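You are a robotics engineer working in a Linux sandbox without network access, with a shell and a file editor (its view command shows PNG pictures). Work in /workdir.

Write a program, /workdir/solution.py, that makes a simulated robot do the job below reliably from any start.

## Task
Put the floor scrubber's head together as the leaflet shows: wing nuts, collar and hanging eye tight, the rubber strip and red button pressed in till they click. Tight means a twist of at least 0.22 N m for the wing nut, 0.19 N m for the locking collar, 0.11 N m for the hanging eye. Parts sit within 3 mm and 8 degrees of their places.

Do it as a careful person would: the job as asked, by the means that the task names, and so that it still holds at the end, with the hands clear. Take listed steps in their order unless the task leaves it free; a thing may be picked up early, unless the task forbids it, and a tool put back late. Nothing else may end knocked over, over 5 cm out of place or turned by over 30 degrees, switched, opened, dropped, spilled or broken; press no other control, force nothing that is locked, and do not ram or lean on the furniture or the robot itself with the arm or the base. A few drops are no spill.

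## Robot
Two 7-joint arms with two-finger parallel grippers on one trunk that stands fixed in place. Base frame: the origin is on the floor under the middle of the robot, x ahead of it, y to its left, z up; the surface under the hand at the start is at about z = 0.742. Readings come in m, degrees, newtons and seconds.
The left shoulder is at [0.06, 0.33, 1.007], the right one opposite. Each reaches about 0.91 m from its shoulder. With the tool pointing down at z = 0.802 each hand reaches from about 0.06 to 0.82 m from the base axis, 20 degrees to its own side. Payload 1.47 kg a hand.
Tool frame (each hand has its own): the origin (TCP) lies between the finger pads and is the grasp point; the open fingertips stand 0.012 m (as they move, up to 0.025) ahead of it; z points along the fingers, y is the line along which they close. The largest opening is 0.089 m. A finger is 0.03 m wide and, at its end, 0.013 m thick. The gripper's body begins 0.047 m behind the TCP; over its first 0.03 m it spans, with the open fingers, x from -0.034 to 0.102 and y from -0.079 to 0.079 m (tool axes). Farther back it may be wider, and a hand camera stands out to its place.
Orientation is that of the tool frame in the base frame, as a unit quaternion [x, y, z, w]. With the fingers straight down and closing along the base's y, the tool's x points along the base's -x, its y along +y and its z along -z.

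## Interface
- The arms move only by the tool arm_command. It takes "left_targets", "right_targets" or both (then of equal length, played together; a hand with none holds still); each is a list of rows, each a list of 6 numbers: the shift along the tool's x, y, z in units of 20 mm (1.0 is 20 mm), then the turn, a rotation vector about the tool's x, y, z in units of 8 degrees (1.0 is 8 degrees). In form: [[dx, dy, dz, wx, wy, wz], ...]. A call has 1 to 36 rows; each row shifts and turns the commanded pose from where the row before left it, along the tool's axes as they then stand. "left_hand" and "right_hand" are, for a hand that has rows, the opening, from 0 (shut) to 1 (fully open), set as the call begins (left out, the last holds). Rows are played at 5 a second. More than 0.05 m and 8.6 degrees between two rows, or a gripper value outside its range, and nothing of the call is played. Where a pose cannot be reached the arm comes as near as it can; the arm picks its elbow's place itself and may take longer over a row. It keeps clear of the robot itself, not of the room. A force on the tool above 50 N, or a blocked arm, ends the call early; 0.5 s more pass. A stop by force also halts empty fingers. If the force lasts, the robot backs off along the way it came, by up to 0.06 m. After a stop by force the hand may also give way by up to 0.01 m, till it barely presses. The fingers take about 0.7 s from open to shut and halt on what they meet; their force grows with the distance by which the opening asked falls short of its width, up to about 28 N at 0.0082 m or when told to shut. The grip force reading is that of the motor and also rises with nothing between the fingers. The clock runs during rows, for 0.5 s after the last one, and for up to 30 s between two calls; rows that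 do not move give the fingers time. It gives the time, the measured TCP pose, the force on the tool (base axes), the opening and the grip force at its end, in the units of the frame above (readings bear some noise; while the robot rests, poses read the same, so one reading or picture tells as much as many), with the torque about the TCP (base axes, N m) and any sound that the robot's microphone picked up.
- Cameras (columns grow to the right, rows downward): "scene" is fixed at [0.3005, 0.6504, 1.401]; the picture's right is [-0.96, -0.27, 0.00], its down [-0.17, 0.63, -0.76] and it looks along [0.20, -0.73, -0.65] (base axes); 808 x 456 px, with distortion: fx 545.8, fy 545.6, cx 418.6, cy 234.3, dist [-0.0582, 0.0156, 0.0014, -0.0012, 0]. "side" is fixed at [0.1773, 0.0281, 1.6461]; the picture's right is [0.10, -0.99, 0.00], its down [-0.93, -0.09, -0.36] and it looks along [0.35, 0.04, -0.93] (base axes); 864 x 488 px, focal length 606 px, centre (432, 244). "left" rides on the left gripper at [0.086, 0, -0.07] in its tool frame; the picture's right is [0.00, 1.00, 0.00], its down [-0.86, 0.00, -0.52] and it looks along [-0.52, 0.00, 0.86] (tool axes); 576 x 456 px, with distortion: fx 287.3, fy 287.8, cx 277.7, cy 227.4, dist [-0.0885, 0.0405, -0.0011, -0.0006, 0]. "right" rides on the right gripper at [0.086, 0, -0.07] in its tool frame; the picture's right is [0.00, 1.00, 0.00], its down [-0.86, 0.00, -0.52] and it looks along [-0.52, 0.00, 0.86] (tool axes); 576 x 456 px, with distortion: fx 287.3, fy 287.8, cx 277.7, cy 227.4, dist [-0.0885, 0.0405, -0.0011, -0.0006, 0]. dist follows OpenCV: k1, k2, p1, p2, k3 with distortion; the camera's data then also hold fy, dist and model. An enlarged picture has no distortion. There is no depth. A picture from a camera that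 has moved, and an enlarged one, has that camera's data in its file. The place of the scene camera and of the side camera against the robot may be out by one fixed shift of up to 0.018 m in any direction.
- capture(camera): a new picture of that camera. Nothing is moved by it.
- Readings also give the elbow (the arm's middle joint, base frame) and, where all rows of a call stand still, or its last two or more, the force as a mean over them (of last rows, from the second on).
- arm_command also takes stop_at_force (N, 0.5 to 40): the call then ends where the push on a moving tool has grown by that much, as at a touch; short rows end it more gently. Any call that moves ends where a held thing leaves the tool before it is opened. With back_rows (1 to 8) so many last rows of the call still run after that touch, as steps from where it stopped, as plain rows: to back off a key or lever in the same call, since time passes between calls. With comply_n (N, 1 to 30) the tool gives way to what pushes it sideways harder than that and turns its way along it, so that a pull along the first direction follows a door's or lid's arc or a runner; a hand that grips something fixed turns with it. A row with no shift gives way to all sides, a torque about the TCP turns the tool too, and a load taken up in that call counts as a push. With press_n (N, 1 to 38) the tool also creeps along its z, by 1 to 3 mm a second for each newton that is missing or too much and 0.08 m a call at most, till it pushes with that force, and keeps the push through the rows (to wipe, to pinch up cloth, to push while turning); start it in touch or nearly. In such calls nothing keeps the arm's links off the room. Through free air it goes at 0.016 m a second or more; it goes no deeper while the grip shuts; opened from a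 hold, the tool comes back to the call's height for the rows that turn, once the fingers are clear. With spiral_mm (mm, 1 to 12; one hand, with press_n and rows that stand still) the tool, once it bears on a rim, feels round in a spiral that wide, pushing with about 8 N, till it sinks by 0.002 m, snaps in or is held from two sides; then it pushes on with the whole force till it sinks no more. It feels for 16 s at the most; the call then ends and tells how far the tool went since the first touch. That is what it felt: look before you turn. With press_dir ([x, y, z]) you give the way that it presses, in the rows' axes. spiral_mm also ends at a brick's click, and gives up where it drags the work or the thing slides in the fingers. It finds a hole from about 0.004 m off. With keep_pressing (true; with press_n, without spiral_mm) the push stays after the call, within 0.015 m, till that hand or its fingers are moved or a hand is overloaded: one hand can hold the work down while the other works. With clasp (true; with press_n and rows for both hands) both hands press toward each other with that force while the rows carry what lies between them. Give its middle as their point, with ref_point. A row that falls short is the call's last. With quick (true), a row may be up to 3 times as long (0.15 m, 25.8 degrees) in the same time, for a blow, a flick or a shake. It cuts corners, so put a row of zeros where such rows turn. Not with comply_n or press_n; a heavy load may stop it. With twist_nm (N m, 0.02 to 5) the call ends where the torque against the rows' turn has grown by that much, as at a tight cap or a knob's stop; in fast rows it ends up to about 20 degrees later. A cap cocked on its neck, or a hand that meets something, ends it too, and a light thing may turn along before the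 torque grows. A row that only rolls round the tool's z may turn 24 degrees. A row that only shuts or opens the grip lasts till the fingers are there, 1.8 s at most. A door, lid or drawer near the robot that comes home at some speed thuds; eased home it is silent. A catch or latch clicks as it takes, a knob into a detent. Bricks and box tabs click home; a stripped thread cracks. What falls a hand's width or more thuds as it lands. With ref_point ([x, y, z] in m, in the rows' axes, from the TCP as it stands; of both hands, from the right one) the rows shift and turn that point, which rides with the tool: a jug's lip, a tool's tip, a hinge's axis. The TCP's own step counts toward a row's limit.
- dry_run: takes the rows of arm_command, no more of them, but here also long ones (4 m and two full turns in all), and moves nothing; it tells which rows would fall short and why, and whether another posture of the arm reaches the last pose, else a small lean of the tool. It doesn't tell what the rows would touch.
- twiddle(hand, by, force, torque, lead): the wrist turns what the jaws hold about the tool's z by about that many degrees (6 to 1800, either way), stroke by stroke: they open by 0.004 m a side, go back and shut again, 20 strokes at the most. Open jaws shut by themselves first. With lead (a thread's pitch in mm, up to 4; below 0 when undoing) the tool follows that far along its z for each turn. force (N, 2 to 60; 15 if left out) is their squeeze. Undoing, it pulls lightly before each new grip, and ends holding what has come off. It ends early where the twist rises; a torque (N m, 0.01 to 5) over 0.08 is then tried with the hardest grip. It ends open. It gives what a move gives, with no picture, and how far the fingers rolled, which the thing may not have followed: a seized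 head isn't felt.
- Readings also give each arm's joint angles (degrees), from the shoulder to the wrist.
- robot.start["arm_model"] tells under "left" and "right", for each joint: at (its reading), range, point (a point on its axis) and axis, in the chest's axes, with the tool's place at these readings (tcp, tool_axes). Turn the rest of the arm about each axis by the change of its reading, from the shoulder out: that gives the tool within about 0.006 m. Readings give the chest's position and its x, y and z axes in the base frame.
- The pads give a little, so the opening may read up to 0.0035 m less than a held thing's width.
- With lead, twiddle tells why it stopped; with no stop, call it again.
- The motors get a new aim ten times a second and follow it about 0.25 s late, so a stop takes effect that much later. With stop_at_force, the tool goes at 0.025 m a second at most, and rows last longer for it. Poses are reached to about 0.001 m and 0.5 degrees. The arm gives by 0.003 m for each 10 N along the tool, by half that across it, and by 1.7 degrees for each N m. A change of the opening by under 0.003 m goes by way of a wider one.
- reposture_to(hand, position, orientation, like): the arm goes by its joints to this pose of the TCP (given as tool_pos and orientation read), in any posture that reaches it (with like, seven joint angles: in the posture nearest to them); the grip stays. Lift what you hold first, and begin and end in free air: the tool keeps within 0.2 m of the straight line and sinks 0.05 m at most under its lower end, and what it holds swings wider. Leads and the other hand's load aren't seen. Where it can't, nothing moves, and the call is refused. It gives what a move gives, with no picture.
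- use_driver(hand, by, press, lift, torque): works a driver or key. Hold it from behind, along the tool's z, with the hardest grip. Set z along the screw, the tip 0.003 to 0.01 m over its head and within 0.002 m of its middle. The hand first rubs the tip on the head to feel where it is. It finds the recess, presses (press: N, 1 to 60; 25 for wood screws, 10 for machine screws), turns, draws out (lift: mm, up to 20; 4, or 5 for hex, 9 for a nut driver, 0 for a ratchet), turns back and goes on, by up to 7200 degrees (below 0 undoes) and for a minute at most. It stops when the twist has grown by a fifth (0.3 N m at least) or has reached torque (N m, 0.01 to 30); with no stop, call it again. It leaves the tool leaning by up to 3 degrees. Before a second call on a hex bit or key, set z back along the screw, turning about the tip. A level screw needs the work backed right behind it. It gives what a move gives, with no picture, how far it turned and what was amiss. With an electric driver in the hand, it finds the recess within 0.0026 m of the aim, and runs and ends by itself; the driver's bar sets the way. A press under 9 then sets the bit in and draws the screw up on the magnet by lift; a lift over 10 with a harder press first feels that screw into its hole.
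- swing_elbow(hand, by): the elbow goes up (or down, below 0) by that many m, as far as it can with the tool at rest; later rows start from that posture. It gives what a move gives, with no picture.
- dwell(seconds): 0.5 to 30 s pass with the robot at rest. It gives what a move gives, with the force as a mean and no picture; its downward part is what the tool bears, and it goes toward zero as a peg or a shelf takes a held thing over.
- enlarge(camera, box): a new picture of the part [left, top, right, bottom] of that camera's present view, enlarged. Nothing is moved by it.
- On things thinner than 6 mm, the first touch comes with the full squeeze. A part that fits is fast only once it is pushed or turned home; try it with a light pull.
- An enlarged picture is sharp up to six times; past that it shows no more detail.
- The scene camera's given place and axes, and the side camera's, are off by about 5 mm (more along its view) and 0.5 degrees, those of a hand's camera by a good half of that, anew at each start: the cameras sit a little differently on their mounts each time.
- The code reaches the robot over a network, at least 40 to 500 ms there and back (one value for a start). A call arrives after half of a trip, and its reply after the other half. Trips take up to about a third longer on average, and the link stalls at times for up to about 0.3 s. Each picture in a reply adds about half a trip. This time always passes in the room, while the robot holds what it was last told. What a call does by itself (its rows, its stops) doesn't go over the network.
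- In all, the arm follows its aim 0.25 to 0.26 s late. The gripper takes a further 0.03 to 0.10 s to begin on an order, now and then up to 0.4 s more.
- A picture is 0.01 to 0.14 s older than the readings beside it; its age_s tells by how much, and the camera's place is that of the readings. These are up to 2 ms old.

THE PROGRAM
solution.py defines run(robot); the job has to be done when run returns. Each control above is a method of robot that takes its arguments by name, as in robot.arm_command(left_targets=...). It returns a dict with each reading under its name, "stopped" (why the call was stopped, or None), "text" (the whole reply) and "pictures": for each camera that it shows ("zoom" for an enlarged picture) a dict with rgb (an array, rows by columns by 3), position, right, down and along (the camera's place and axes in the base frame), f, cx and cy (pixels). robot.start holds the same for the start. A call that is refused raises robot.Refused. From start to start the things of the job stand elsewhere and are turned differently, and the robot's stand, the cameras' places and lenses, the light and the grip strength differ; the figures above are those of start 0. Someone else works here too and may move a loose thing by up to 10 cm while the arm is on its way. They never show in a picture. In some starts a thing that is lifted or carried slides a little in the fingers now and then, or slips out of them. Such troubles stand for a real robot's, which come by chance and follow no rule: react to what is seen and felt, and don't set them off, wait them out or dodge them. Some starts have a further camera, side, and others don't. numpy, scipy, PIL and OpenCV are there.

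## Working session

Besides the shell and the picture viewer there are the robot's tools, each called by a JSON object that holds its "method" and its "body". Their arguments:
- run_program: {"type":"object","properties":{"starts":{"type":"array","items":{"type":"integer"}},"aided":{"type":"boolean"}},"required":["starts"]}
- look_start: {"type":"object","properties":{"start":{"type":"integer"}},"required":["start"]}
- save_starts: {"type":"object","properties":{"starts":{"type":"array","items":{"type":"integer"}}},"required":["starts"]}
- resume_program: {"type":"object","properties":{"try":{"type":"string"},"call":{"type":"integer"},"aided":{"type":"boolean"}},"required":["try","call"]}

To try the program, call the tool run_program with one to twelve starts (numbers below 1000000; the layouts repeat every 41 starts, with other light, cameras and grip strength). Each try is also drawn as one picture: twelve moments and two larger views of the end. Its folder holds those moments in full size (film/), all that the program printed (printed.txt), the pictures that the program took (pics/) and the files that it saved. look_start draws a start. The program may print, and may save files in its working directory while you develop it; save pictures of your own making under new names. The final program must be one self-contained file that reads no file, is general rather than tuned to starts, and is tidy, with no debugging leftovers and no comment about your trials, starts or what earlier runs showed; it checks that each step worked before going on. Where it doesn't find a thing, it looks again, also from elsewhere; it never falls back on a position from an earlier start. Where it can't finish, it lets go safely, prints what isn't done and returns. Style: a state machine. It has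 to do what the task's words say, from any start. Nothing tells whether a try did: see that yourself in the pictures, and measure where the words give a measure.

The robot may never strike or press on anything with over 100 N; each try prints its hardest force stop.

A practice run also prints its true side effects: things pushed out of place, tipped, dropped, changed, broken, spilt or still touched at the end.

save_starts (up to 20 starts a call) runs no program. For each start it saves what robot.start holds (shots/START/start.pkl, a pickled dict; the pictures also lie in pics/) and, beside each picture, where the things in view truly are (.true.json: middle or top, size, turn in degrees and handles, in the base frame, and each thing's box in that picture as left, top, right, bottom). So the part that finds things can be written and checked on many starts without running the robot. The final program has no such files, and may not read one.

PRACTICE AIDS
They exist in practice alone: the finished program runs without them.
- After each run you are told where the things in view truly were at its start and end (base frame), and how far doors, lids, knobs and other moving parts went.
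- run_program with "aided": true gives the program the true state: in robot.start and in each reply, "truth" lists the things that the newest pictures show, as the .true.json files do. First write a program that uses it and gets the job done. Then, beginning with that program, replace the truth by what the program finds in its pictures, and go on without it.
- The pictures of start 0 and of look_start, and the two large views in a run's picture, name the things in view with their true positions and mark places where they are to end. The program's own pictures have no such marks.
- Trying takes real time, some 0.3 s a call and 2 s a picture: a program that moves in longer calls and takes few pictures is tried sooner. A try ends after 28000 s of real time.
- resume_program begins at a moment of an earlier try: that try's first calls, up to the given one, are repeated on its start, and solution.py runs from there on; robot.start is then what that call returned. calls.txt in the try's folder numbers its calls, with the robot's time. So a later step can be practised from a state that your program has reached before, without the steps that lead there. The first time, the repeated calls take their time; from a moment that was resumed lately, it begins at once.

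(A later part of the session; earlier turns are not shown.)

```bash
cd /workdir && cat src/p50*.py src/p60*.py
```

```text
# ---------------------------------------------------------------- the leaflet's parts (mm)

# A way of pinching a part: the point between the pads, the tool's axes, the width there,
# how far behind the fingertips and towards the camera the point best lies, how poor a choice it is,
# and how far from the pads' middle the point may lie.
Pinch = namedtuple('Pinch', 'point axes width depth across cost reach', defaults=(0, 0, 12.5))
# A thread's pitch, the twist that is aimed at (N m), and how the part is turned: the fingertips' height on it,
# its width there, and the opening with which the fingers can turn back around it.
Thread = namedtuple('Thread', 'pitch twist tips width opening')

ANY_TURN, HALF_TURNS = range(0, 360, 15), (0, 180)
ACROSS, ALONG, END_TO_END = DOWNWARD, turn(Z, 90) @ DOWNWARD, turn(X, 90)


class Grasp:
    """The tool's frame on a part, leaning about the line along which the fingers close (above 0, camera up)."""

    def __init__(self, pinch, lean, across, depth):
        self.point, self.width = np.array(pinch.point) * MM, pinch.width * MM
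        self.opening = self.width + 7 * MM
        R = pinch.axes @ turn(Y, lean)
        self.tool = Pose(self.point - R @ [across * MM, 0, fingertip(self.width) - depth * MM], R)
        self.cost = (pinch.cost + max(lean / 10, -lean / 7) + ((across - pinch.across) / 6) ** 2
                     + 4 * (1 - depth / pinch.depth))

    def closes_freely(self, shape):
        """Whether the pads meet nothing of the shape before they are shut to this width."""
        q = self.tool.inv(shape.points)
        between = q[(np.abs(q[:, 0]) < 16.5 * MM) & (q[:, 2] < fingertip(self.width) + 1 * MM)]
        return np.abs(between[:, 1]).max(initial=0) < self.width / 2 + 0.7 * MM


def grasps(pinches, leans=(0, 8, 16, 24, 33, 42, 50, 57)):
    """All grasps that the pinches allow, best first."""
    return sorted((Grasp(pinch, lean, across, depth) for pinch in pinches for lean in {*leans, *np.negative(leans)}
                   for across in (0, 5, -5, 9, -9, 12.5, -12.5) if abs(across) <= pinch.reach
                   for depth in {pinch.depth, min(pinch.depth, 5), 2.5}),
                  key=lambda grasp: grasp.cost)


def grasps_from_above(part):
    """Grasps with the fingers pointing about straight down, by those pinches that close level as the part lies."""
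    down, pinches = -part.lying.R[2], {}
    for pinch, yaw, side in itertools.product(part.pinches, part.alike, (1, -1)):
        point, closing = turn(Z, yaw) @ pinch.point, side * turn(Z, yaw) @ pinch.axes[:, 1]
        if abs(closing @ down) < 0.25:
            along = unit(down - (down @ closing) * closing)
            axes = np.transpose([np.cross(closing, along), closing, along])
            pinches[tuple(np.r_[point, closing].round(2))] = pinch._replace(point=point, axes=axes, depth=5, across=0)
    return [grasp for grasp in grasps(pinches.values(), (0, 16, 33)) if grasp.closes_freely(part.shape)]


class Part:
    """A part with its place on the block, and how far it has got.

    `heights` are those of its foot over the block's top: where it meets its seat, where it is safely in,
    where it comes to rest, and where it is home. `lying` is its pose while it is loose, and `seated`
    its pose on the block once it is in. It is `engaged` once turning or pressing has begun, and `fast` when that is over.
    `spares` are pinches that only serve to move it to a better place.
    """

    def __init__(self, kind, place, heights, pinches, alike=ANY_TURN, seatings=ANY_TURN, spares=(), base=None,
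                 thread=None, pressed_at=()):
        self.kind, self.shape, self.name = kind, kind.shape, kind.name
        self.place, self.base = Pose(np.r_[place, 0] * MM), base
        self.entry, self.enough, self.rest, self.home = np.array(heights) * MM
        self.alike, self.seatings = alike, seatings
        self.thread, self.pressed_at = thread, [np.array(point) * MM for point in pressed_at]
        self.grasps, self.pinches = grasps(pinches), [*pinches, *spares]
        self.lying = self.seated = None
        self.engaged = self.clicked = self.fast = self.done = False

    @property
    def seat(self):
        """The frame under its axis on the block's top, in the block's frame."""
        if self.base:
            return Pose(self.base.seated.p * [1, 1, 0], turn(Z, heading(self.base.seated.R[:, 0])))
        return self.place


def leaflet():
    """The parts in the order of the leaflet."""
    plate = Part(PLATE_KIND, (0, -7), (20.1, 6, 0, 0),
                 [Pinch((0, 0, 32), turn(Z, yaw) @ ACROSS, 31, 12) for yaw in range(0, 180, 30)], HALF_TURNS, HALF_TURNS)
    nuts = [Part(NUT_KIND, stud, (20.1, 16.5, 12, 5),
                 [Pinch((0, 0, 14), ALONG, 33.8, 8), Pinch((0, 0, 17.5), ALONG, 33.4, 3, cost=6),
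                  Pinch((0, 0, 15.5), ACROSS, 2.8, 4.5, 5, 4), Pinch((0, 0, 17), ACROSS, 2.8, 3.5, 5, 6)], HALF_TURNS,
                 spares=[Pinch((0, 0, 9.75), END_TO_END, 20.4, 5, cost=6, reach=0)], thread=Thread(1.0, 0.33, 5, 11.8, 40))
            for stud in STUDS]
    collet = Part(COLLET_KIND, (0, -7), (44, 39, 35.5, 32), [Pinch((0, 0, 12), ACROSS, 30.4, 3)],
                  spares=[Pinch((0, 0, 10.35), END_TO_END, 20.7, 5, cost=3)], base=plate)
    collar = Part(COLLAR_KIND, (0, -7), (53, 47, 44, 35),
                  [Pinch((0, 0, 11), ACROSS, 39.5, 7), Pinch((0, 0, 17), ACROSS, 39.5, 4, cost=3)],
                  spares=[Pinch((0, 0, 11), END_TO_END, 22, 5)], base=plate, thread=Thread(3.0, 0.275, 6, 39.5, 48))
    eye = Part(EYE_KIND, EYE_HOLE, (0, -3.3, -5, -9),
               [Pinch(EYE_RING, ALONG, 25.5, 6.5), Pinch(EYE_RING, ACROSS, 4.6, 6.5, 9, 6)], HALF_TURNS,
               spares=[Pinch((0, 0, 3.5), ALONG, 4.2, 5, cost=-2)]
               + [Pinch(EYE_RING, turn(Y, aside) @ ALONG, 25.5, 5, cost=abs(aside) / 20) for aside in (-45, -22, 22, 45)],
               thread=Thread(1.5, 0.16, 17, 4.6, 34))
    button = Part(BUTTON_KIND, BUTTON_HOLE, (0, -5.3, -7.3, -8),
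                  [Pinch((0, 0, 13), ACROSS, 17.8, 3.5), Pinch((0, 0, 15.3), ACROSS, 17.8, 2.5, cost=6)],
                  spares=[Pinch((0, 0, 9), END_TO_END, 18, 5, cost=3)], pressed_at=[(0, 0, 18)])
    strip = Part(STRIP_KIND, (0, SLOT_Y), (0, -3, -10, -10),
                 [Pinch((-x, 0, z), turn(Z, yaw) @ ACROSS, 6, 4.5, cost=abs(x - 36) / 4 + (z - 20.5) / 2 + yaw / 90)
                  for x in (36, 43) for z in (20.5, 23.5) for yaw in (0, 180)], HALF_TURNS, HALF_TURNS,
                 pressed_at=[(36, 0, 32), (-36, 0, 32)])
    return [plate, *nuts, collet, collar, eye, button, strip]


# The strip goes in tipped by these angles; its leading corner is that far down when its foot meets the slot's rim.
STRIP_PITCH, STRIP_ROLL, STRIP_TOUCH = 6, 10, -1.0


def strip_by_corner(side, along, aside, height, pitch, roll):
    """The strip over its slot, tipped so that one corner leads; that corner's place is given from its own end place."""
    corner = np.array([-100, side * 2.9, 0])
    return (Pose((corner + [along, side * aside, height]) * MM, turn(Y, -pitch) @ turn(X, -side * roll))
            @ Pose(-corner * MM))


# ---------------------------------------------------------------- where things are

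class Room:
    """The boxes that a hand has to keep clear of."""

    def __init__(self, boxes):
        self.axes = np.float32(np.hstack([frame.R for frame, _, _ in boxes]))
        self.origins = np.float32(np.concatenate([frame.p @ frame.R for frame, _, _ in boxes]))
        self.rounding = np.float32([rounding for _, _, rounding in boxes])[:, None]
        self.cores = np.float32([half - [rounding, rounding, 0] for _, half, rounding in boxes])[..., None]

    def gaps(self, points):
        """The distance of the nearest point from each box."""
        q = np.abs(self.axes.T @ np.float32(points).T - self.origins[:, None]).reshape(len(self.cores), 3, -1)
        q = np.maximum(q - self.cores, 0) ** 2
        return np.sqrt((np.maximum(np.sqrt(q[:, 0] + q[:, 1]) - self.rounding, 0) ** 2 + q[:, 2]).min(1))

    def crowding(self, points):
        """A cost for passing close by things; infinite for a touch."""
        gaps = self.gaps(points)
        return np.inf if gaps.min() < 0.4 * MM else float(6 * (np.maximum(1 - gaps / (7 * MM), 0) ** 2).sum())


class World:
    """What has been seen of the board, the block and the parts."""

    def __init__(self, arms):
        self.arms, self.parts = arms, leaflet()
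        self.board = self.block = None

    def seat(self, part):
        return self.block @ part.seat

    def assembly(self, without=None):
        """The parts on the block, as (shape, pose) pairs."""
        return [(part.shape, self.block @ part.seated) for part in self.parts if part.seated and part is not without]

    def loose(self, without=None):
        return [(part.shape, part.lying) for part in self.parts if part.lying and part is not without]

    def solids(self, without=None):
        """All that can hide something."""
        held = [(arm.load.shape, arm.pose @ arm.load.pose) for arm in self.arms if arm.load]
        return [(BLOCK, self.block)] + self.assembly(without) + self.loose(without) + held

    def assembly_boxes(self, without=None):
        return [piece for shape, pose in self.assembly(without) for piece in moved(shape.boxes, pose)]

    def boxes(self, without=None, block=True):
        """The ground first, then all that stands on it; the block with its parts may be left out."""
        boxes = moved(GROUND, self.board, -1.5 * MM) + moved(HOLDERS, self.board, 1 * MM)
        boxes += moved(LEAFLETS + OTHER_JOBS, self.board, 4 * MM)
        boxes += [piece for shape, pose in self.loose(without) for piece in moved(shape.boxes, pose, 1.2 * MM)]
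        return boxes + moved(BLOCK.boxes, self.block) + self.assembly_boxes(without) if block else boxes

    def room(self, arm, without=None):
        """The room for one arm, with the other hand in it."""
        other = self.arms[arm is self.arms[0]]
        return Room(self.boxes(without) + moved(hand_boxes(other.width), other.pose, 3 * MM))


# ---------------------------------------------------------------- choosing how to do things

HOVER, BACKSTROKE_LIFT = 0.035, 0.006
NUDGE, NUDGE_GAP = 0.025, 0.005

# `start` is the turn of the part about its axis under which the grasp holds, and an outward tilt of the hand.
Carry = namedtuple('Carry', 'cost arm grasp start goal')
# A part's end pose, poses through which it passes, and the side on which it leads into a seat (None if it is no seat).
Goal = namedtuple('Goal', 'pose passes side')
Screwing = namedtuple('Screwing', 'cost worker holder hold opening axis last_spin')


def lifted(tool, height):
    """The tool raised along its pads, so that the fingers slide off what lies between them."""
    closing = tool.R[:, 1]
    return tool.shifted(height * unit(Z - closing[2] * closing))


def easiest(arm, room, grasp, choices):
    """Of (cost, label, frames of the tool) the one with the least strain and crowding, as (cost, label)."""
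    costs = [cost + max(arm.strain(tool, HOVER) + 8 * abs(tool.R[2, 1]) for tool in tools) for cost, _, tools in choices]
    least, dots = (np.inf, None), hand_dots(round(grasp.width, 3), round(grasp.opening, 3))
    for k in np.argsort(costs):
        _, label, tools = choices[k]
        if costs[k] >= least[0] - 0.2:
            break
        least = min(least, (costs[k] + max(room.crowding(tool(dots)) for tool in tools), label), key=lambda b: b[0])
    return least


def seat_goals(part):
    """The ways in which the part can go into its seat, in the block's frame."""
    seats = [part.seat.spun(yaw) for yaw in part.seatings]
    deep = Pose((part.enough - 1 * MM) * Z)
    if part.shape is STRIP:
        return [Goal(seat, [seat @ deep, seat @ strip_by_corner(side, 4, 0, -1, STRIP_PITCH, STRIP_ROLL)], side)
                for seat in seats for side in (1, -1)]
    return [Goal(seat, [seat @ deep], 0) for seat in seats]


def picking_frame(arm, lying, grasp, start):
    """The tool's frame for a grasp. On a part that lies a little rolled on its side, the fingers close level and lower."""
    yaw, tilt = start
    pose = lying.spun(yaw)
    tool, point = pose @ grasp.tool, pose(grasp.point)
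    closing = tool.R[:, 1]
    if abs(pose.axis[2]) < 0.5 and abs(closing[2]) < 0.27:
        tool = tool.turned(swing(closing, unit(closing * [1, 1, 0])), point).shifted(-0.2 * grasp.width * abs(closing[2]) * Z)
    return tool.turned(swing(-Z, arm.leaning(point, tilt)), point) if tilt else tool


def carries(world, lying, part, choice, turns, goals, frame, placings):
    """Ways of taking a part that lies so to one of the goals in a frame, with a choice of grasps; easiest first.

    `placings` keeps what has been worked out about these goals.
    """
    room, ready = Room(world.boxes(without=part)), []
    starts = list(itertools.product(turns, (0, 4) if turns is HALF_TURNS else (0,)))
    for grasp, arm in itertools.product(choice, world.arms):
        while ready and ready[0][0] + ready[0][-1].grasp.cost < 2 * grasp.cost + 2:
            yield heapq.heappop(ready)[-1]
        if placings.get((arm, grasp), (0,))[0] == np.inf:
            continue
        picking, start = easiest(arm, room, grasp, [(start[1] / 2, start, [picking_frame(arm, lying, grasp, start)])
                                                    for start in starts])
        if picking == np.inf:
            continue
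        if (arm, grasp) not in placings:
            placings[arm, grasp] = easiest(arm, room, grasp, [(0, goal, [frame @ pose @ grasp.tool for pose in goal.passes])
                                                              for goal in goals])
        placing, goal = placings[arm, grasp]
        cost = grasp.cost + picking + placing
        if cost < np.inf:
            heapq.heappush(ready, (cost, id(grasp), arm.side, Carry(cost, arm, grasp, start, goal)))
    while ready:
        yield heapq.heappop(ready)[-1]


def carries_to_seat(world, part, lying=None, placings=None):
    return carries(world, lying or part.lying, part, part.grasps, part.alike, seat_goals(part), world.block,
                   {} if placings is None else placings)


def stopovers(world, part):
    """Poses on free patches of the board in which the part could be set down, the most upright first."""
    room = Room(world.boxes(without=part)[len(GROUND):])
    spots = [world.board((x, y, 0)) for x in (-0.075, -0.055, -0.035, 0.0) for y in np.arange(-0.2, 0.21, 0.02)]
    freedom = [min(room.gaps([spot + 5 * MM * Z]).min() - part.shape.radius, 0.03) - 0.03 * abs(spot[1]) - 0.1 * spot[0]
               for spot in spots]
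    chosen = []
    for k in np.argsort(freedom)[::-1]:
        if len(chosen) < 3 and all(np.linalg.norm(spots[k] - spot) > 0.05 for spot in chosen):
            chosen.append(spots[k])
    now = angle(part.lying.axis, Z)
    tilts = [way for way, _ in part.kind.ways if way < now + 25 and (way or now < 45 or part.shape is not EYE)]
    poses = [resting(part.shape, turn(Z, yaw) @ turn(X, tilt), BOARD_LEVEL).shifted(spot * [1, 1, 0])
             for tilt in tilts for spot in chosen for yaw in (-90, -45, -135)[:1 if part.kind.round and not tilt else 3]]
    return [pose for pose in poses if room.gaps(pose(part.shape.dots)).min() > 4 * MM]


def detours(world, part):
    """Ways of taking the part to a stopover: to those from which it can reach its seat first, then to any other."""
    from_above, onward, others = grasps_from_above(part), {}, []

    def ways_to(pose):
        drop = 4 * MM * (angle(pose.axis, Z) > 45)
        goals = [Goal(pose.spun(yaw), [pose.spun(yaw).shifted(drop * Z)], None) for yaw in part.alike]
        ways = [carry for choice, turns in ((part.grasps, part.alike), (from_above, [0]))
                for carry in itertools.islice(carries(world, part.lying, part, choice, turns, goals, Pose(), {}), 2)]
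        return sorted(ways, key=lambda carry: carry.cost)

    for pose in stopovers(world, part):
        if next(carries_to_seat(world, part, pose, onward), None):
            yield from ways_to(pose)
        else:
            others.append(pose)
    for pose in others:
        yield from ways_to(pose)


def nudges(world, part):
    """Ways of sliding a loose part inward to more room with shut fingers: (cost, arm, start, shift), easiest first."""
    boxes, hand = world.boxes(without=part), hand_dots(0.0)
    room, things, itself = Room(boxes), Room(boxes[len(GROUND):]), Room(moved(part.shape.boxes, part.lying, NUDGE_GAP))
    middle, dots = part.lying(part.shape.centre), part.lying(part.shape.corners)
    foot, options = dots[:, 2].min(), []
    for yaw, level in itertools.product(range(0, 360, 20), (TABLE_LEVEL, BOARD_LEVEL) if foot < BOARD_LEVEL + 0.02 else ()):
        way = turn(Z, yaw)[:, 0]
        before, after = (np.abs(world.board.inv(middle + share * NUDGE * way)[:2]) for share in (0, 1))
        ends = [np.maximum(dots + share * NUDGE * way, [-1, -1, level]) for share in (0.6, 1)]
        if np.any(after > np.maximum(before + 3 * MM, [0.085, 0.2])) or room.gaps(np.concatenate(ends)).min() == 0:
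            continue
        cramped = max(0.02 - things.gaps(ends[1]).min(), 0) / (3 * MM) + max(level - foot, 0) / MM + 30 * after[1]
        for arm, quarter, lean in itertools.product(world.arms, range(0, 360, 90), (0, 10)):
            start = Pose(middle, swing(-Z, arm.leaning(middle, lean)) @ turn(Z, yaw + quarter) @ DOWNWARD)
            start = start.shifted((level + 1.2 * MM - start(hand)[:, 2].min()) * Z)
            cost = cramped + arm.strain(start, HOVER) + lean / 3
            if cost < np.inf:
                start = start.shifted(-way * (part.shape.radius + 0.04))
                while itself.gaps(start(hand) + 2 * MM * way).min() > 0 and (middle - start.p) @ way > 0:
                    start = start.shifted(2 * MM * way)
                shift = (NUDGE + NUDGE_GAP) * way
                cost += max(room.crowding(start(hand) + share * shift) for share in (0, 0.5, 1))
                options.append((cost + arm.strain(start.shifted(shift), HOVER), arm, start, shift))
    return sorted((option for option in options if option[0] < np.inf), key=lambda option: option[0])


def elbow_room(world, part):
    """A place for the block a little further from the part, and the cost of taking the part to its seat then."""
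    away = -np.sign(world.block.inv(part.lying(part.shape.centre))[1]) * world.block.R[:, 1]
    trial = copy.copy(world)
    trial.block = world.block.shifted(0.02 * away)
    dots = trial.block(BLOCK.dots[BLOCK.dots[:, 2] < 0])
    if Room(world.boxes(block=False)[len(GROUND):]).gaps(dots).min() < 4 * MM:
        return None, np.inf
    carry = next(carries_to_seat(trial, part), None)
    return trial.block, carry.cost if carry else np.inf


def holds(world, arm):
    """How the arm can steady the block by the end on its own side: (cost, frame on the block, opening), easiest first."""
    end = Pose().spun(0 if arm.sign * world.block.R[1, 0] > 0 else 180)
    room, options = Room(world.boxes(block=False) + world.assembly_boxes()), []
    for x, z, lean, opening in itertools.product((122, 130, 112), (-2, 5, 11), (50, 57, 40), (0.072, 0.066)):
        hold = end @ Pose((x * MM, 0, z * MM), turn(Y, lean) @ DOWNWARD)
        tool = world.block @ hold
        cost = arm.strain(tool, HOVER) + abs(x - 122) / 10 + (z + 2) / 5 + abs(lean - 50) / 10 + (opening < 0.07)
        options.append((cost + room.crowding(tool(hand_dots(opening))), hold, opening))
    return sorted((option for option in options if option[0] < np.inf), key=lambda option: option[0])


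def turning_frame(arm, part, foot, spin, axis):
    """The tool with its fingertips on the axis of a threaded part whose foot is at that point."""
    return arm.frame(foot + part.thread.tips * MM * Z - fingertip(part.thread.width * MM) * axis, spin, axis)


def screwings(world, part):
    """Ways of turning a part by half turns with one hand while the other steadies the block, easiest first."""
    foot, opened = world.seat(part)(part.home * Z), hand_dots(part.thread.opening * MM)
    dots = np.r_[hand_dots(part.thread.width * MM), opened - BACKSTROKE_LIFT * Z]
    spins, options = np.arange(-145, 146, 10), []
    for worker, holder in (world.arms, world.arms[::-1]):
        for holding, hold, opening in holds(world, holder)[:4]:
            if np.linalg.norm(hold.p - part.seat.p) < 0.1:
                continue
            room = Room(world.boxes(without=part) + moved(hand_boxes(0.058), world.block @ hold, 5 * MM))
            for lean in (0, 3, 6, 9, 12):
                axis = worker.leaning(foot, lean)
                tools = [turning_frame(worker, part, foot, spin, axis) for spin in spins]
                costs = [worker.strain(tool, HOVER) for tool in tools]
                costs = [cost + room.crowding(tool(dots)) if cost < np.inf else cost for cost, tool in zip(costs, tools)]
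                strokes = sliding_window_view(costs, 19).max(1) + [room.crowding(tool(opened)) for tool in tools[18:]]
                options.append(Screwing(holding + strokes.min() + lean / 2, worker, holder, hold, opening, axis,
                                        spins[strokes.argmin()]))
    return sorted((option for option in options if option.cost < np.inf), key=lambda option: option.cost)


def pressings(world, part, point):
    """Frames in which shut fingers can press on a point of a seated part, easiest first."""
    spot, options = (world.block @ part.seated)(point), []
    room = Room(world.boxes(without=part))
    for arm, spin, lean in itertools.product(world.arms, range(-135, 136, 15), (0, 8, 16, 24)):
        axis = arm.leaning(spot, lean)
        tool = arm.frame(spot - fingertip(0) * axis, spin, axis)
        cost = arm.strain(tool, HOVER) + lean / 4 + 3 * np.linalg.norm(spot - arm.aim.p)
        if cost < np.inf:
            options.append((cost + room.crowding(tool(hand_dots(0.0)) - 2 * MM * Z), arm, tool))
    return sorted((option for option in options if option[0] < np.inf), key=lambda option: option[0])


def viewpoint(world, arms, points, without=None, seen=(), distance=0.07, spins=range(-135, 136, 15)):
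    """The arm and frame from which the points show best, from another side than from the places in `seen`."""
    middle, options = points.mean(0), []
    for arm, spin, lean, further in itertools.product(arms, spins, (0, 15, 30), (0, 0.03, 0.06)):
        R = arm.frame(middle, spin, arm.leaning(middle, lean)).R
        tool = Pose(middle - R @ [0.012, 0, distance + further], R)
        sight = tool(arm.mount.p) - middle
        cost = (arm.strain(tool) + lean / 15 + further / 0.02 + max(0, angle(sight, Z) - 38) / 6
                + abs(spin - arm.spin(arm.aim)) / 120 + 3 * np.linalg.norm(tool.p - arm.aim.p)
                + sum(max(0, 42 - angle(sight, eye - middle)) / 4 for eye in seen))
        options.append((cost, arm, tool))
    room, solids, least = Room(world.boxes()), world.solids(without), (np.inf, None, None)
    for cost, arm, tool in sorted(options, key=lambda option: option[0]):
        if cost >= least[0]:
            break
        if room.gaps(tool(arm.dots(LOOKING_OPENING))).min() > 15 * MM:
            eye = tool(arm.mount.p)
            hidden = np.any([shape.hides(pose.inv(eye), pose.inv(points)) for shape, pose in solids], axis=0)
            least = min(least, (cost + 12 * hidden.mean(), arm, tool), key=lambda option: option[0])
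    if least[0] == np.inf:
        raise Setback('no hand can get a close view', lost=True)
    return least[1:]


def clear_way(world, arm, goal, opening=None, without=None):
    """Frames that lead up, across and down to the goal, as low as keeps the hand clear of everything."""
    if not world.board:
        return arm.route(goal)
    room, dots = world.room(arm, without), np.r_[arm.dots(), arm.dots(opening)]
    needed = min(15 * MM, *(0.7 * room.gaps(end(dots)).min() for end in (arm.aim, goal)))
    far = np.linalg.norm((goal.p - arm.aim.p)[:2]) > 0.03

    def rise(end, level):
        height = max(level - end.p[2], 0)
        return [arm.drawn_in(end.shifted(h * Z)) for h in np.linspace(0, height, int(height / HOVER) + 2)[1:]]

    for gap in (needed, min(needed, 6 * MM), min(needed, 2.5 * MM)):
        for level in np.arange(0.85 if far else 0.8, 1.15, 0.02):
            frames = arm.route(*rise(arm.aim, level), *rise(goal, level)[::-1], goal)
            steps = (a.towards(b, share) for a, b in zip((arm.aim, *frames), frames)
                     for share in np.linspace(0, 1, len(rows_between(a, b, 0.015)) + 1)[1:])
            if all(room.gaps(tool(dots)).min() >= gap for tool in steps):
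                return frames
    raise Setback(f'the {arm.side} hand has no clear way', lost=True)
```

```bash
cd /workdir && sed -n 1,300p src/p70*.py
```

```text
# ---------------------------------------------------------------- the job

MOST_SETBACKS = 10
MOST_HOPS = 18
MOST_DRIFT = 40


class State(Enum):
    """Each state is the method of Job of that name, which gives the state that follows."""
    SURVEY = 'survey'
    CALIBRATE = 'calibrate'
    SORT = 'sort'
    CHOOSE = 'choose'
    LOOK = 'look'
    PLAN = 'plan'
    MAKE_ROOM = 'make_room'
    NUDGE = 'nudge'
    PICK = 'pick'
    SET_DOWN = 'set_down'
    CARRY = 'carry'
    INSERT = 'insert'
    INSERT_STRIP = 'insert_strip'
    CHECK = 'check'
    SCREW = 'screw'
    PRESS = 'press'
    RECOVER = 'recover'
    FINISH = 'finish'


class Job:
    def __init__(self, robot):
        readings = dict(robot.start)
        self.arms = [Arm(robot, side, readings) for side in ('left', 'right')]
        self.world = World(self.arms)
        self.part = self.world.parts[0]
        self.setbacks = self.surveys = self.stopovers = 0
        self.calibrated = self.lost = self.room_made = False
        self.scans, self.views, self.doubted, self.barred = {}, [], [], []
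        self.way = self.origin = self.holder = self.block_goal = None

    def run(self):
        for arm in self.arms:
            arm.straighten(arm.parking)
        state = State.SURVEY
        while state:
            try:
                state = getattr(self, state.value)()
            except Setback as setback:
                print(f'{self.part.name}, {state.value}: {setback}')
                self.setbacks += 1
                self.lost |= setback.lost
                state = State.RECOVER if self.setbacks < MOST_SETBACKS else State.FINISH

    # ---- moves and looks that the states share

    def other(self, arm):
        return self.arms[arm is self.arms[0]]

    def travel(self, arm, goal, opening=None, without=None):
        """Takes a hand to a frame, after parking the other one unless that steadies the block."""
        if self.other(arm) is not self.holder:
            self.park(self.other(arm))
        self.cross(arm, goal, opening, without)

    def cross(self, arm, goal, opening=None, without=None):
        if arm.drift > MOST_DRIFT and not arm.load:
            arm.move(*clear_way(self.world, arm, arm.drawn_in(arm.aim.shifted(max(HIGH_UP - arm.aim.p[2], 0) * Z))))
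            arm.straighten(arm.pose)
        arm.go(*clear_way(self.world, arm, goal, opening, without), opening=None if arm.load else opening, rest=2)

    def park(self, arm):
        if arm.aim.gap(arm.parking)[0] > 0.02:
            self.cross(arm, arm.parking)
            if arm.drift > MOST_DRIFT / 3:
                arm.straighten(arm.parking)

    def visit(self, points, without=None, seen=(), arms=None, **options):
        """Brings a hand camera close to the points; gives that arm."""
        arm, tool = viewpoint(self.world, arms or self.arms, points, without, [view.camera.p for view in seen], **options)
        self.travel(arm, tool, LOOKING_OPENING)
        return arm

    def sight_block(self, arm, spot):
        """Finds the block anew from where the hand is; gives the views, that of the spot on the block first."""
        world = self.world
        views = [arm.look(world.block(spot), 0.075)] + [arm.look(world.block((x, 0, 0)), 0.1) for x in (-0.1, 0.1)]
        quality, pose = find_level(BLOCK_KIND, world.block, views, 0.012, 4, world.solids()[1:], spot)
        if quality < 0.3 - 0.025 * self.setbacks:
            raise Setback('the block is not where it was', lost=True)
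        world.block = pose
        return views

    def sight_load(self, arm):
        """Finds how the held part sits in the fingers now."""
        pose = arm.pose @ arm.load.pose
        pinched = Pose(pose(self.way.grasp.point), arm.pose.R)
        others = [solid for solid in self.world.solids() if solid[0] is not self.part.shape]
        quality, pose = find_in_hand(self.part.kind, pose, pinched, arm.look_over(self.part.shape, pose, 0.012), others)
        if quality < 0.18 - 0.03 * self.setbacks and self.part.shape is not STRIP:
            raise Setback('it cannot be made out between the fingers')
        arm.load = arm.load._replace(pose=arm.pose.inv @ pose)

    def sight_seat(self, arm):
        """Finds the part's seat anew, unless the camera sees the block's top at too flat an angle."""
        world, base = self.world, self.part.base
        if self.sees_from_above(arm, arm.pose):
            views = self.sight_block(arm, self.part.seat(self.part.entry * Z))
            if base:
                plate = fit(PLATE, world.block @ base.seated, views, (0.6, 0.6, 0, 0, 0, 0.6), FINE, world.solids(base)[1:])
                base.seated = world.block.inv @ plate

    def sees_from_above(self, arm, tool):
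        return angle(tool(arm.mount.p) - self.world.seat(self.part).p, Z) < 58

    def holding(self, arm, pose):
        """The tool's frame that puts the held part at a pose over its seat."""
        return self.world.block @ Pose(self.part.seat.p, self.way.goal.pose.R) @ pose @ arm.load.pose.inv

    def held_pose(self, arm):
        """Where the held part is over its seat."""
        return (self.world.block @ Pose(self.part.seat.p, self.way.goal.pose.R)).inv @ arm.pose @ arm.load.pose

    def let_go(self, arm):
        """Opens the fingers a little, if they hold anything, and lifts them off."""
        arm.load = None
        if arm.squeezing:
            arm.grip(arm.width + 8 * MM)
        if arm is self.holder:
            self.holder = None
        if arm.pose.p[2] < 0.92:
            arm.move(arm.drawn_in(lifted(arm.pose, HOVER)), step=0.012)

    def steady(self, arm, hold, opening):
        """Grips the block by its end."""
        self.travel(arm, lifted(self.world.block @ hold, HOVER), opening)
        self.sight_block(arm, hold.p)
        if arm.feel(self.world.block @ hold, 4, 5 * MM):
            raise Setback('something is in the way beside the block', lost=True)
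        self.holder = arm
        if abs(arm.grip(0) - 0.0575) > 4 * MM:
            raise Setback('the fingers missed the block', lost=True)

    # ---- finding everything

    def survey(self):
        """Scans the bench with both hand cameras, each time from slightly different places."""
        dx, dy = 0.04 * turn(Z, 120 * self.surveys)[0, :2] * bool(self.surveys)
        middle = self.world.board.p[1] if self.calibrated else 0.06
        self.surveys += 1
        for arm in self.arms:
            y = middle + 0.16 * arm.sign
            area = np.array(list(itertools.product(np.linspace(0.43, 0.79, 7), y + np.linspace(-0.28, 0.28, 10), [0.75])))
            near, far = np.array([0.55 + dx, y + dy, 1.09]), np.array([0.62 - abs(dx), y - dy, 1.08])
            self.scans[arm] = []
            for tool in (arm.frame(near, -140 * arm.sign), arm.frame(far, -heading(far - arm.shoulder), unit(0.1 * X - Z))):
                self.travel(arm, arm.drawn_in(tool), 0.0)
                self.scans[arm].append(arm.scan(area, 2.7))
        views = sum(self.scans.values(), [])
        blocks = search(BLOCK_KIND, BLOCK_KIND.stances(BLOCK_LEVEL - 0.0225), views, (0.47, -0.25), (0.78, 0.33), count=3)
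        if not blocks:
            raise Setback('the block was not seen', lost=True)
        if self.calibrated:
            self.world.block = levelled(best_fit(BLOCK_KIND, blocks, views, LEVEL)[1], BLOCK_LEVEL)
        else:
            self.world.block = blocks[0]
            level = BOARD_KIND.around(Pose(BOARD_LEVEL * Z), 4)
            self.world.board = search(BOARD_KIND, level, views, (0.5, -0.15), (0.75, 0.25), [(BLOCK, self.world.block)])[0]
        self.lost = False
        return State.SORT if self.calibrated else State.CALIBRATE

    def calibrate(self):
        """Measures how each camera sits on its hand, by looking at the block from three sides."""
        world = self.world
        for arm in self.arms[::-1]:
            along = arm.sign * np.sign(world.block.R[1, 0]) * X
            views, guesses = [], []
            for spin in np.array([-105, 0, 105]) * arm.sign + wrap(20 * self.setbacks, 50):
                self.visit(world.block([0.03 * along]), arms=[arm], distance=0.1, spins=(spin - 15, spin, spin + 15))
                pair = [arm.look(world.block(x * along), 0.11) for x in (0.09, -0.04)]
                level = find_level(GAUGE_KIND, world.block, pair, 0.016, 4)[1]
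                starts = [level.shifted(further * MM * unit(level.p - pair[0].camera.p)) for further in range(-8, 9, 4)]
                views, guesses = views + pair, guesses + [best_fit(GAUGE_KIND, starts, pair, ASKEW)[1]] * 2
            block, mount = calibrate(GAUGE, level, guesses, views)
            if min(agreement(GAUGE, block, views[k:k + 2]) for k in (0, 2, 4)) < 0.27 - 0.02 * self.setbacks:
                raise Setback('the views of the block do not agree', lost=True)
            world.block, arm.mount = block, mount
            for view in self.scans[arm]:
                view.mount = mount
        block = [(BLOCK, world.block)]
        world.board = find_level(BOARD_KIND, world.board, sum(self.scans.values(), []), 0.015, 2, block)[1]
        top = world.board(list(itertools.product(np.linspace(-0.1, 0.1, 20), np.linspace(-0.22, 0.22, 44), [0])))
        for arm, scans in self.scans.items():
            tones = np.concatenate([view.tones_at(top)[view.sees(top, block)] for view in scans])
            arm.wood = arm.wood + np.median(tones, axis=0)[1:]
            for view in scans:
                view.adjust(arm.mount, arm.wood)
        self.calibrated = True
        return State.SORT

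    def sort(self):
        dropped = self.part.kind if self.origin else None
        sort_out(self.world, sum(self.scans.values(), []), self.doubted, dropped)
        return State.CHOOSE

    def choose(self):
        """Goes on with the first part of the leaflet that is not done."""
        part = next((part for part in self.world.parts if not part.done), None)
        if part is None:
            return State.FINISH
        if part is not self.part:
            self.part, self.setbacks, self.stopovers = part, 0, 0
            self.room_made, self.origin, self.barred = False, None, []
        return State.CHECK if part.seated else State.LOOK

    # ---- taking a part to its seat

    def look(self):
        """Measures the loose part closely, from two sides."""
        part = self.part
        if not part.lying:
            raise Setback('it was not seen', lost=True)
        self.views = []
        for _ in range(2):
            arm = self.visit(part.lying(part.shape.skin), part, self.views)
            self.views += arm.look_over(part.shape, part.lying, 0.03)
        quality, pose = find_part(part.kind, part.lying, self.views, self.world.solids(part))
        if quality < {STRIP: 0.18, PLATE: 0.28}.get(part.shape, 0.35) - 0.008 * self.setbacks:
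            if doubts(self.doubted, part.kind, pose) and colouring(part.kind, pose, self.views) > 0.2 and self.may_move():
                part.lying = pose
                return State.NUDGE
            raise self.doubt('it is not where it was seen')
        part.lying = pose
        return State.PLAN

    def doubt(self, reason):
        """The setback for a part that is not where it was thought to lie; that place counts for less from now on."""
        self.doubted.append((self.part.kind, self.part.lying(self.part.shape.centre)))
        return Setback(reason, lost=True)

    def may_move(self):
        """Counts one more move of the part to a better place, and tells whether that is still within bounds."""
        self.stopovers += 1
        return self.stopovers <= 3 + self.setbacks

    def followable(self, ways, frame):
        """The first of the ways that the arm can really follow; after setbacks the very first are passed over."""
        passed = None
        for count, way in enumerate(itertools.islice(ways, 20)):
            start = picking_frame(way.arm, self.part.lying, way.grasp, way.start)
            ends = [frame @ pose @ way.grasp.tool for pose in way.goal.passes]
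            self.park(self.other(way.arm))
            if way.arm.can_follow(lifted(start, HOVER), start, lifted(ends[0], HOVER), *ends):
                passed = way
                if count >= self.setbacks - 1:
                    break
        return passed

    def plan(self):
        """Chooses hand and grasp: straight to the seat if that can be, else by way of a stopover."""
        world, part = self.world, self.part
        self.way = self.followable(carries_to_seat(world, part), world.block)
        cost = self.way.cost if self.way else np.inf
        if cost > 12 and not self.room_made and world.block.gap(part.lying)[0] < 0.18:
            self.block_goal, eased = elbow_room(world, part)
            if eased < cost - 4:
                return State.MAKE_ROOM
        if not self.way:
            if not self.may_move():
                raise Setback('it cannot be brought into a better position', lost=True)
            self.way = self.followable(detours(world, part), Pose())
        return State.PICK if self.way else State.NUDGE

    def nudge(self):
        """Slides the part a little way with shut fingers, since it cannot be taken or made out as it lies."""
        ways = nudges(self.world, self.part)
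        if not ways:
            raise Setback('no hand can get at it as it lies', lost=True)
        _, arm, start, shift = min(ways, key=lambda way: sum(angle(way[-1], barred) < 50 for barred in self.barred))
        self.travel(arm, lifted(start, HOVER), 0.0)
        if arm.feel(start, 3, 4 * MM) or arm.feel(start.shifted(shift), 6, 3 * MM):
            self.barred.append(shift)
        self.part.lying = self.part.lying.shifted(unit(shift) * max((arm.pose.p - start.p) @ unit(shift) - NUDGE_GAP, 0))
        back = arm.pose.shifted(3 * MM * (Z - unit(shift)))
        arm.move(back, lifted(back, HOVER), step=0.008)
        return State.LOOK

    def make_room(self):
        """Slides the block a little away from the part."""
        self.room_made = True
        shift = self.block_goal.p - self.world.block.p
        options = [(cost, arm, hold, opening) for arm in self.arms for cost, hold, opening in holds(self.world, arm)[:1]]
        if options:
            _, arm, hold, opening = min(options, key=lambda option: option[0])
            self.steady(arm, hold, opening)
            arm.feel(arm.pose.shifted(shift), 10, 3 * MM)
            self.world.block = levelled(arm.pose @ hold.inv, BLOCK_LEVEL)
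            self.let_go(arm)
            self.sight_block(arm, hold.p)
```

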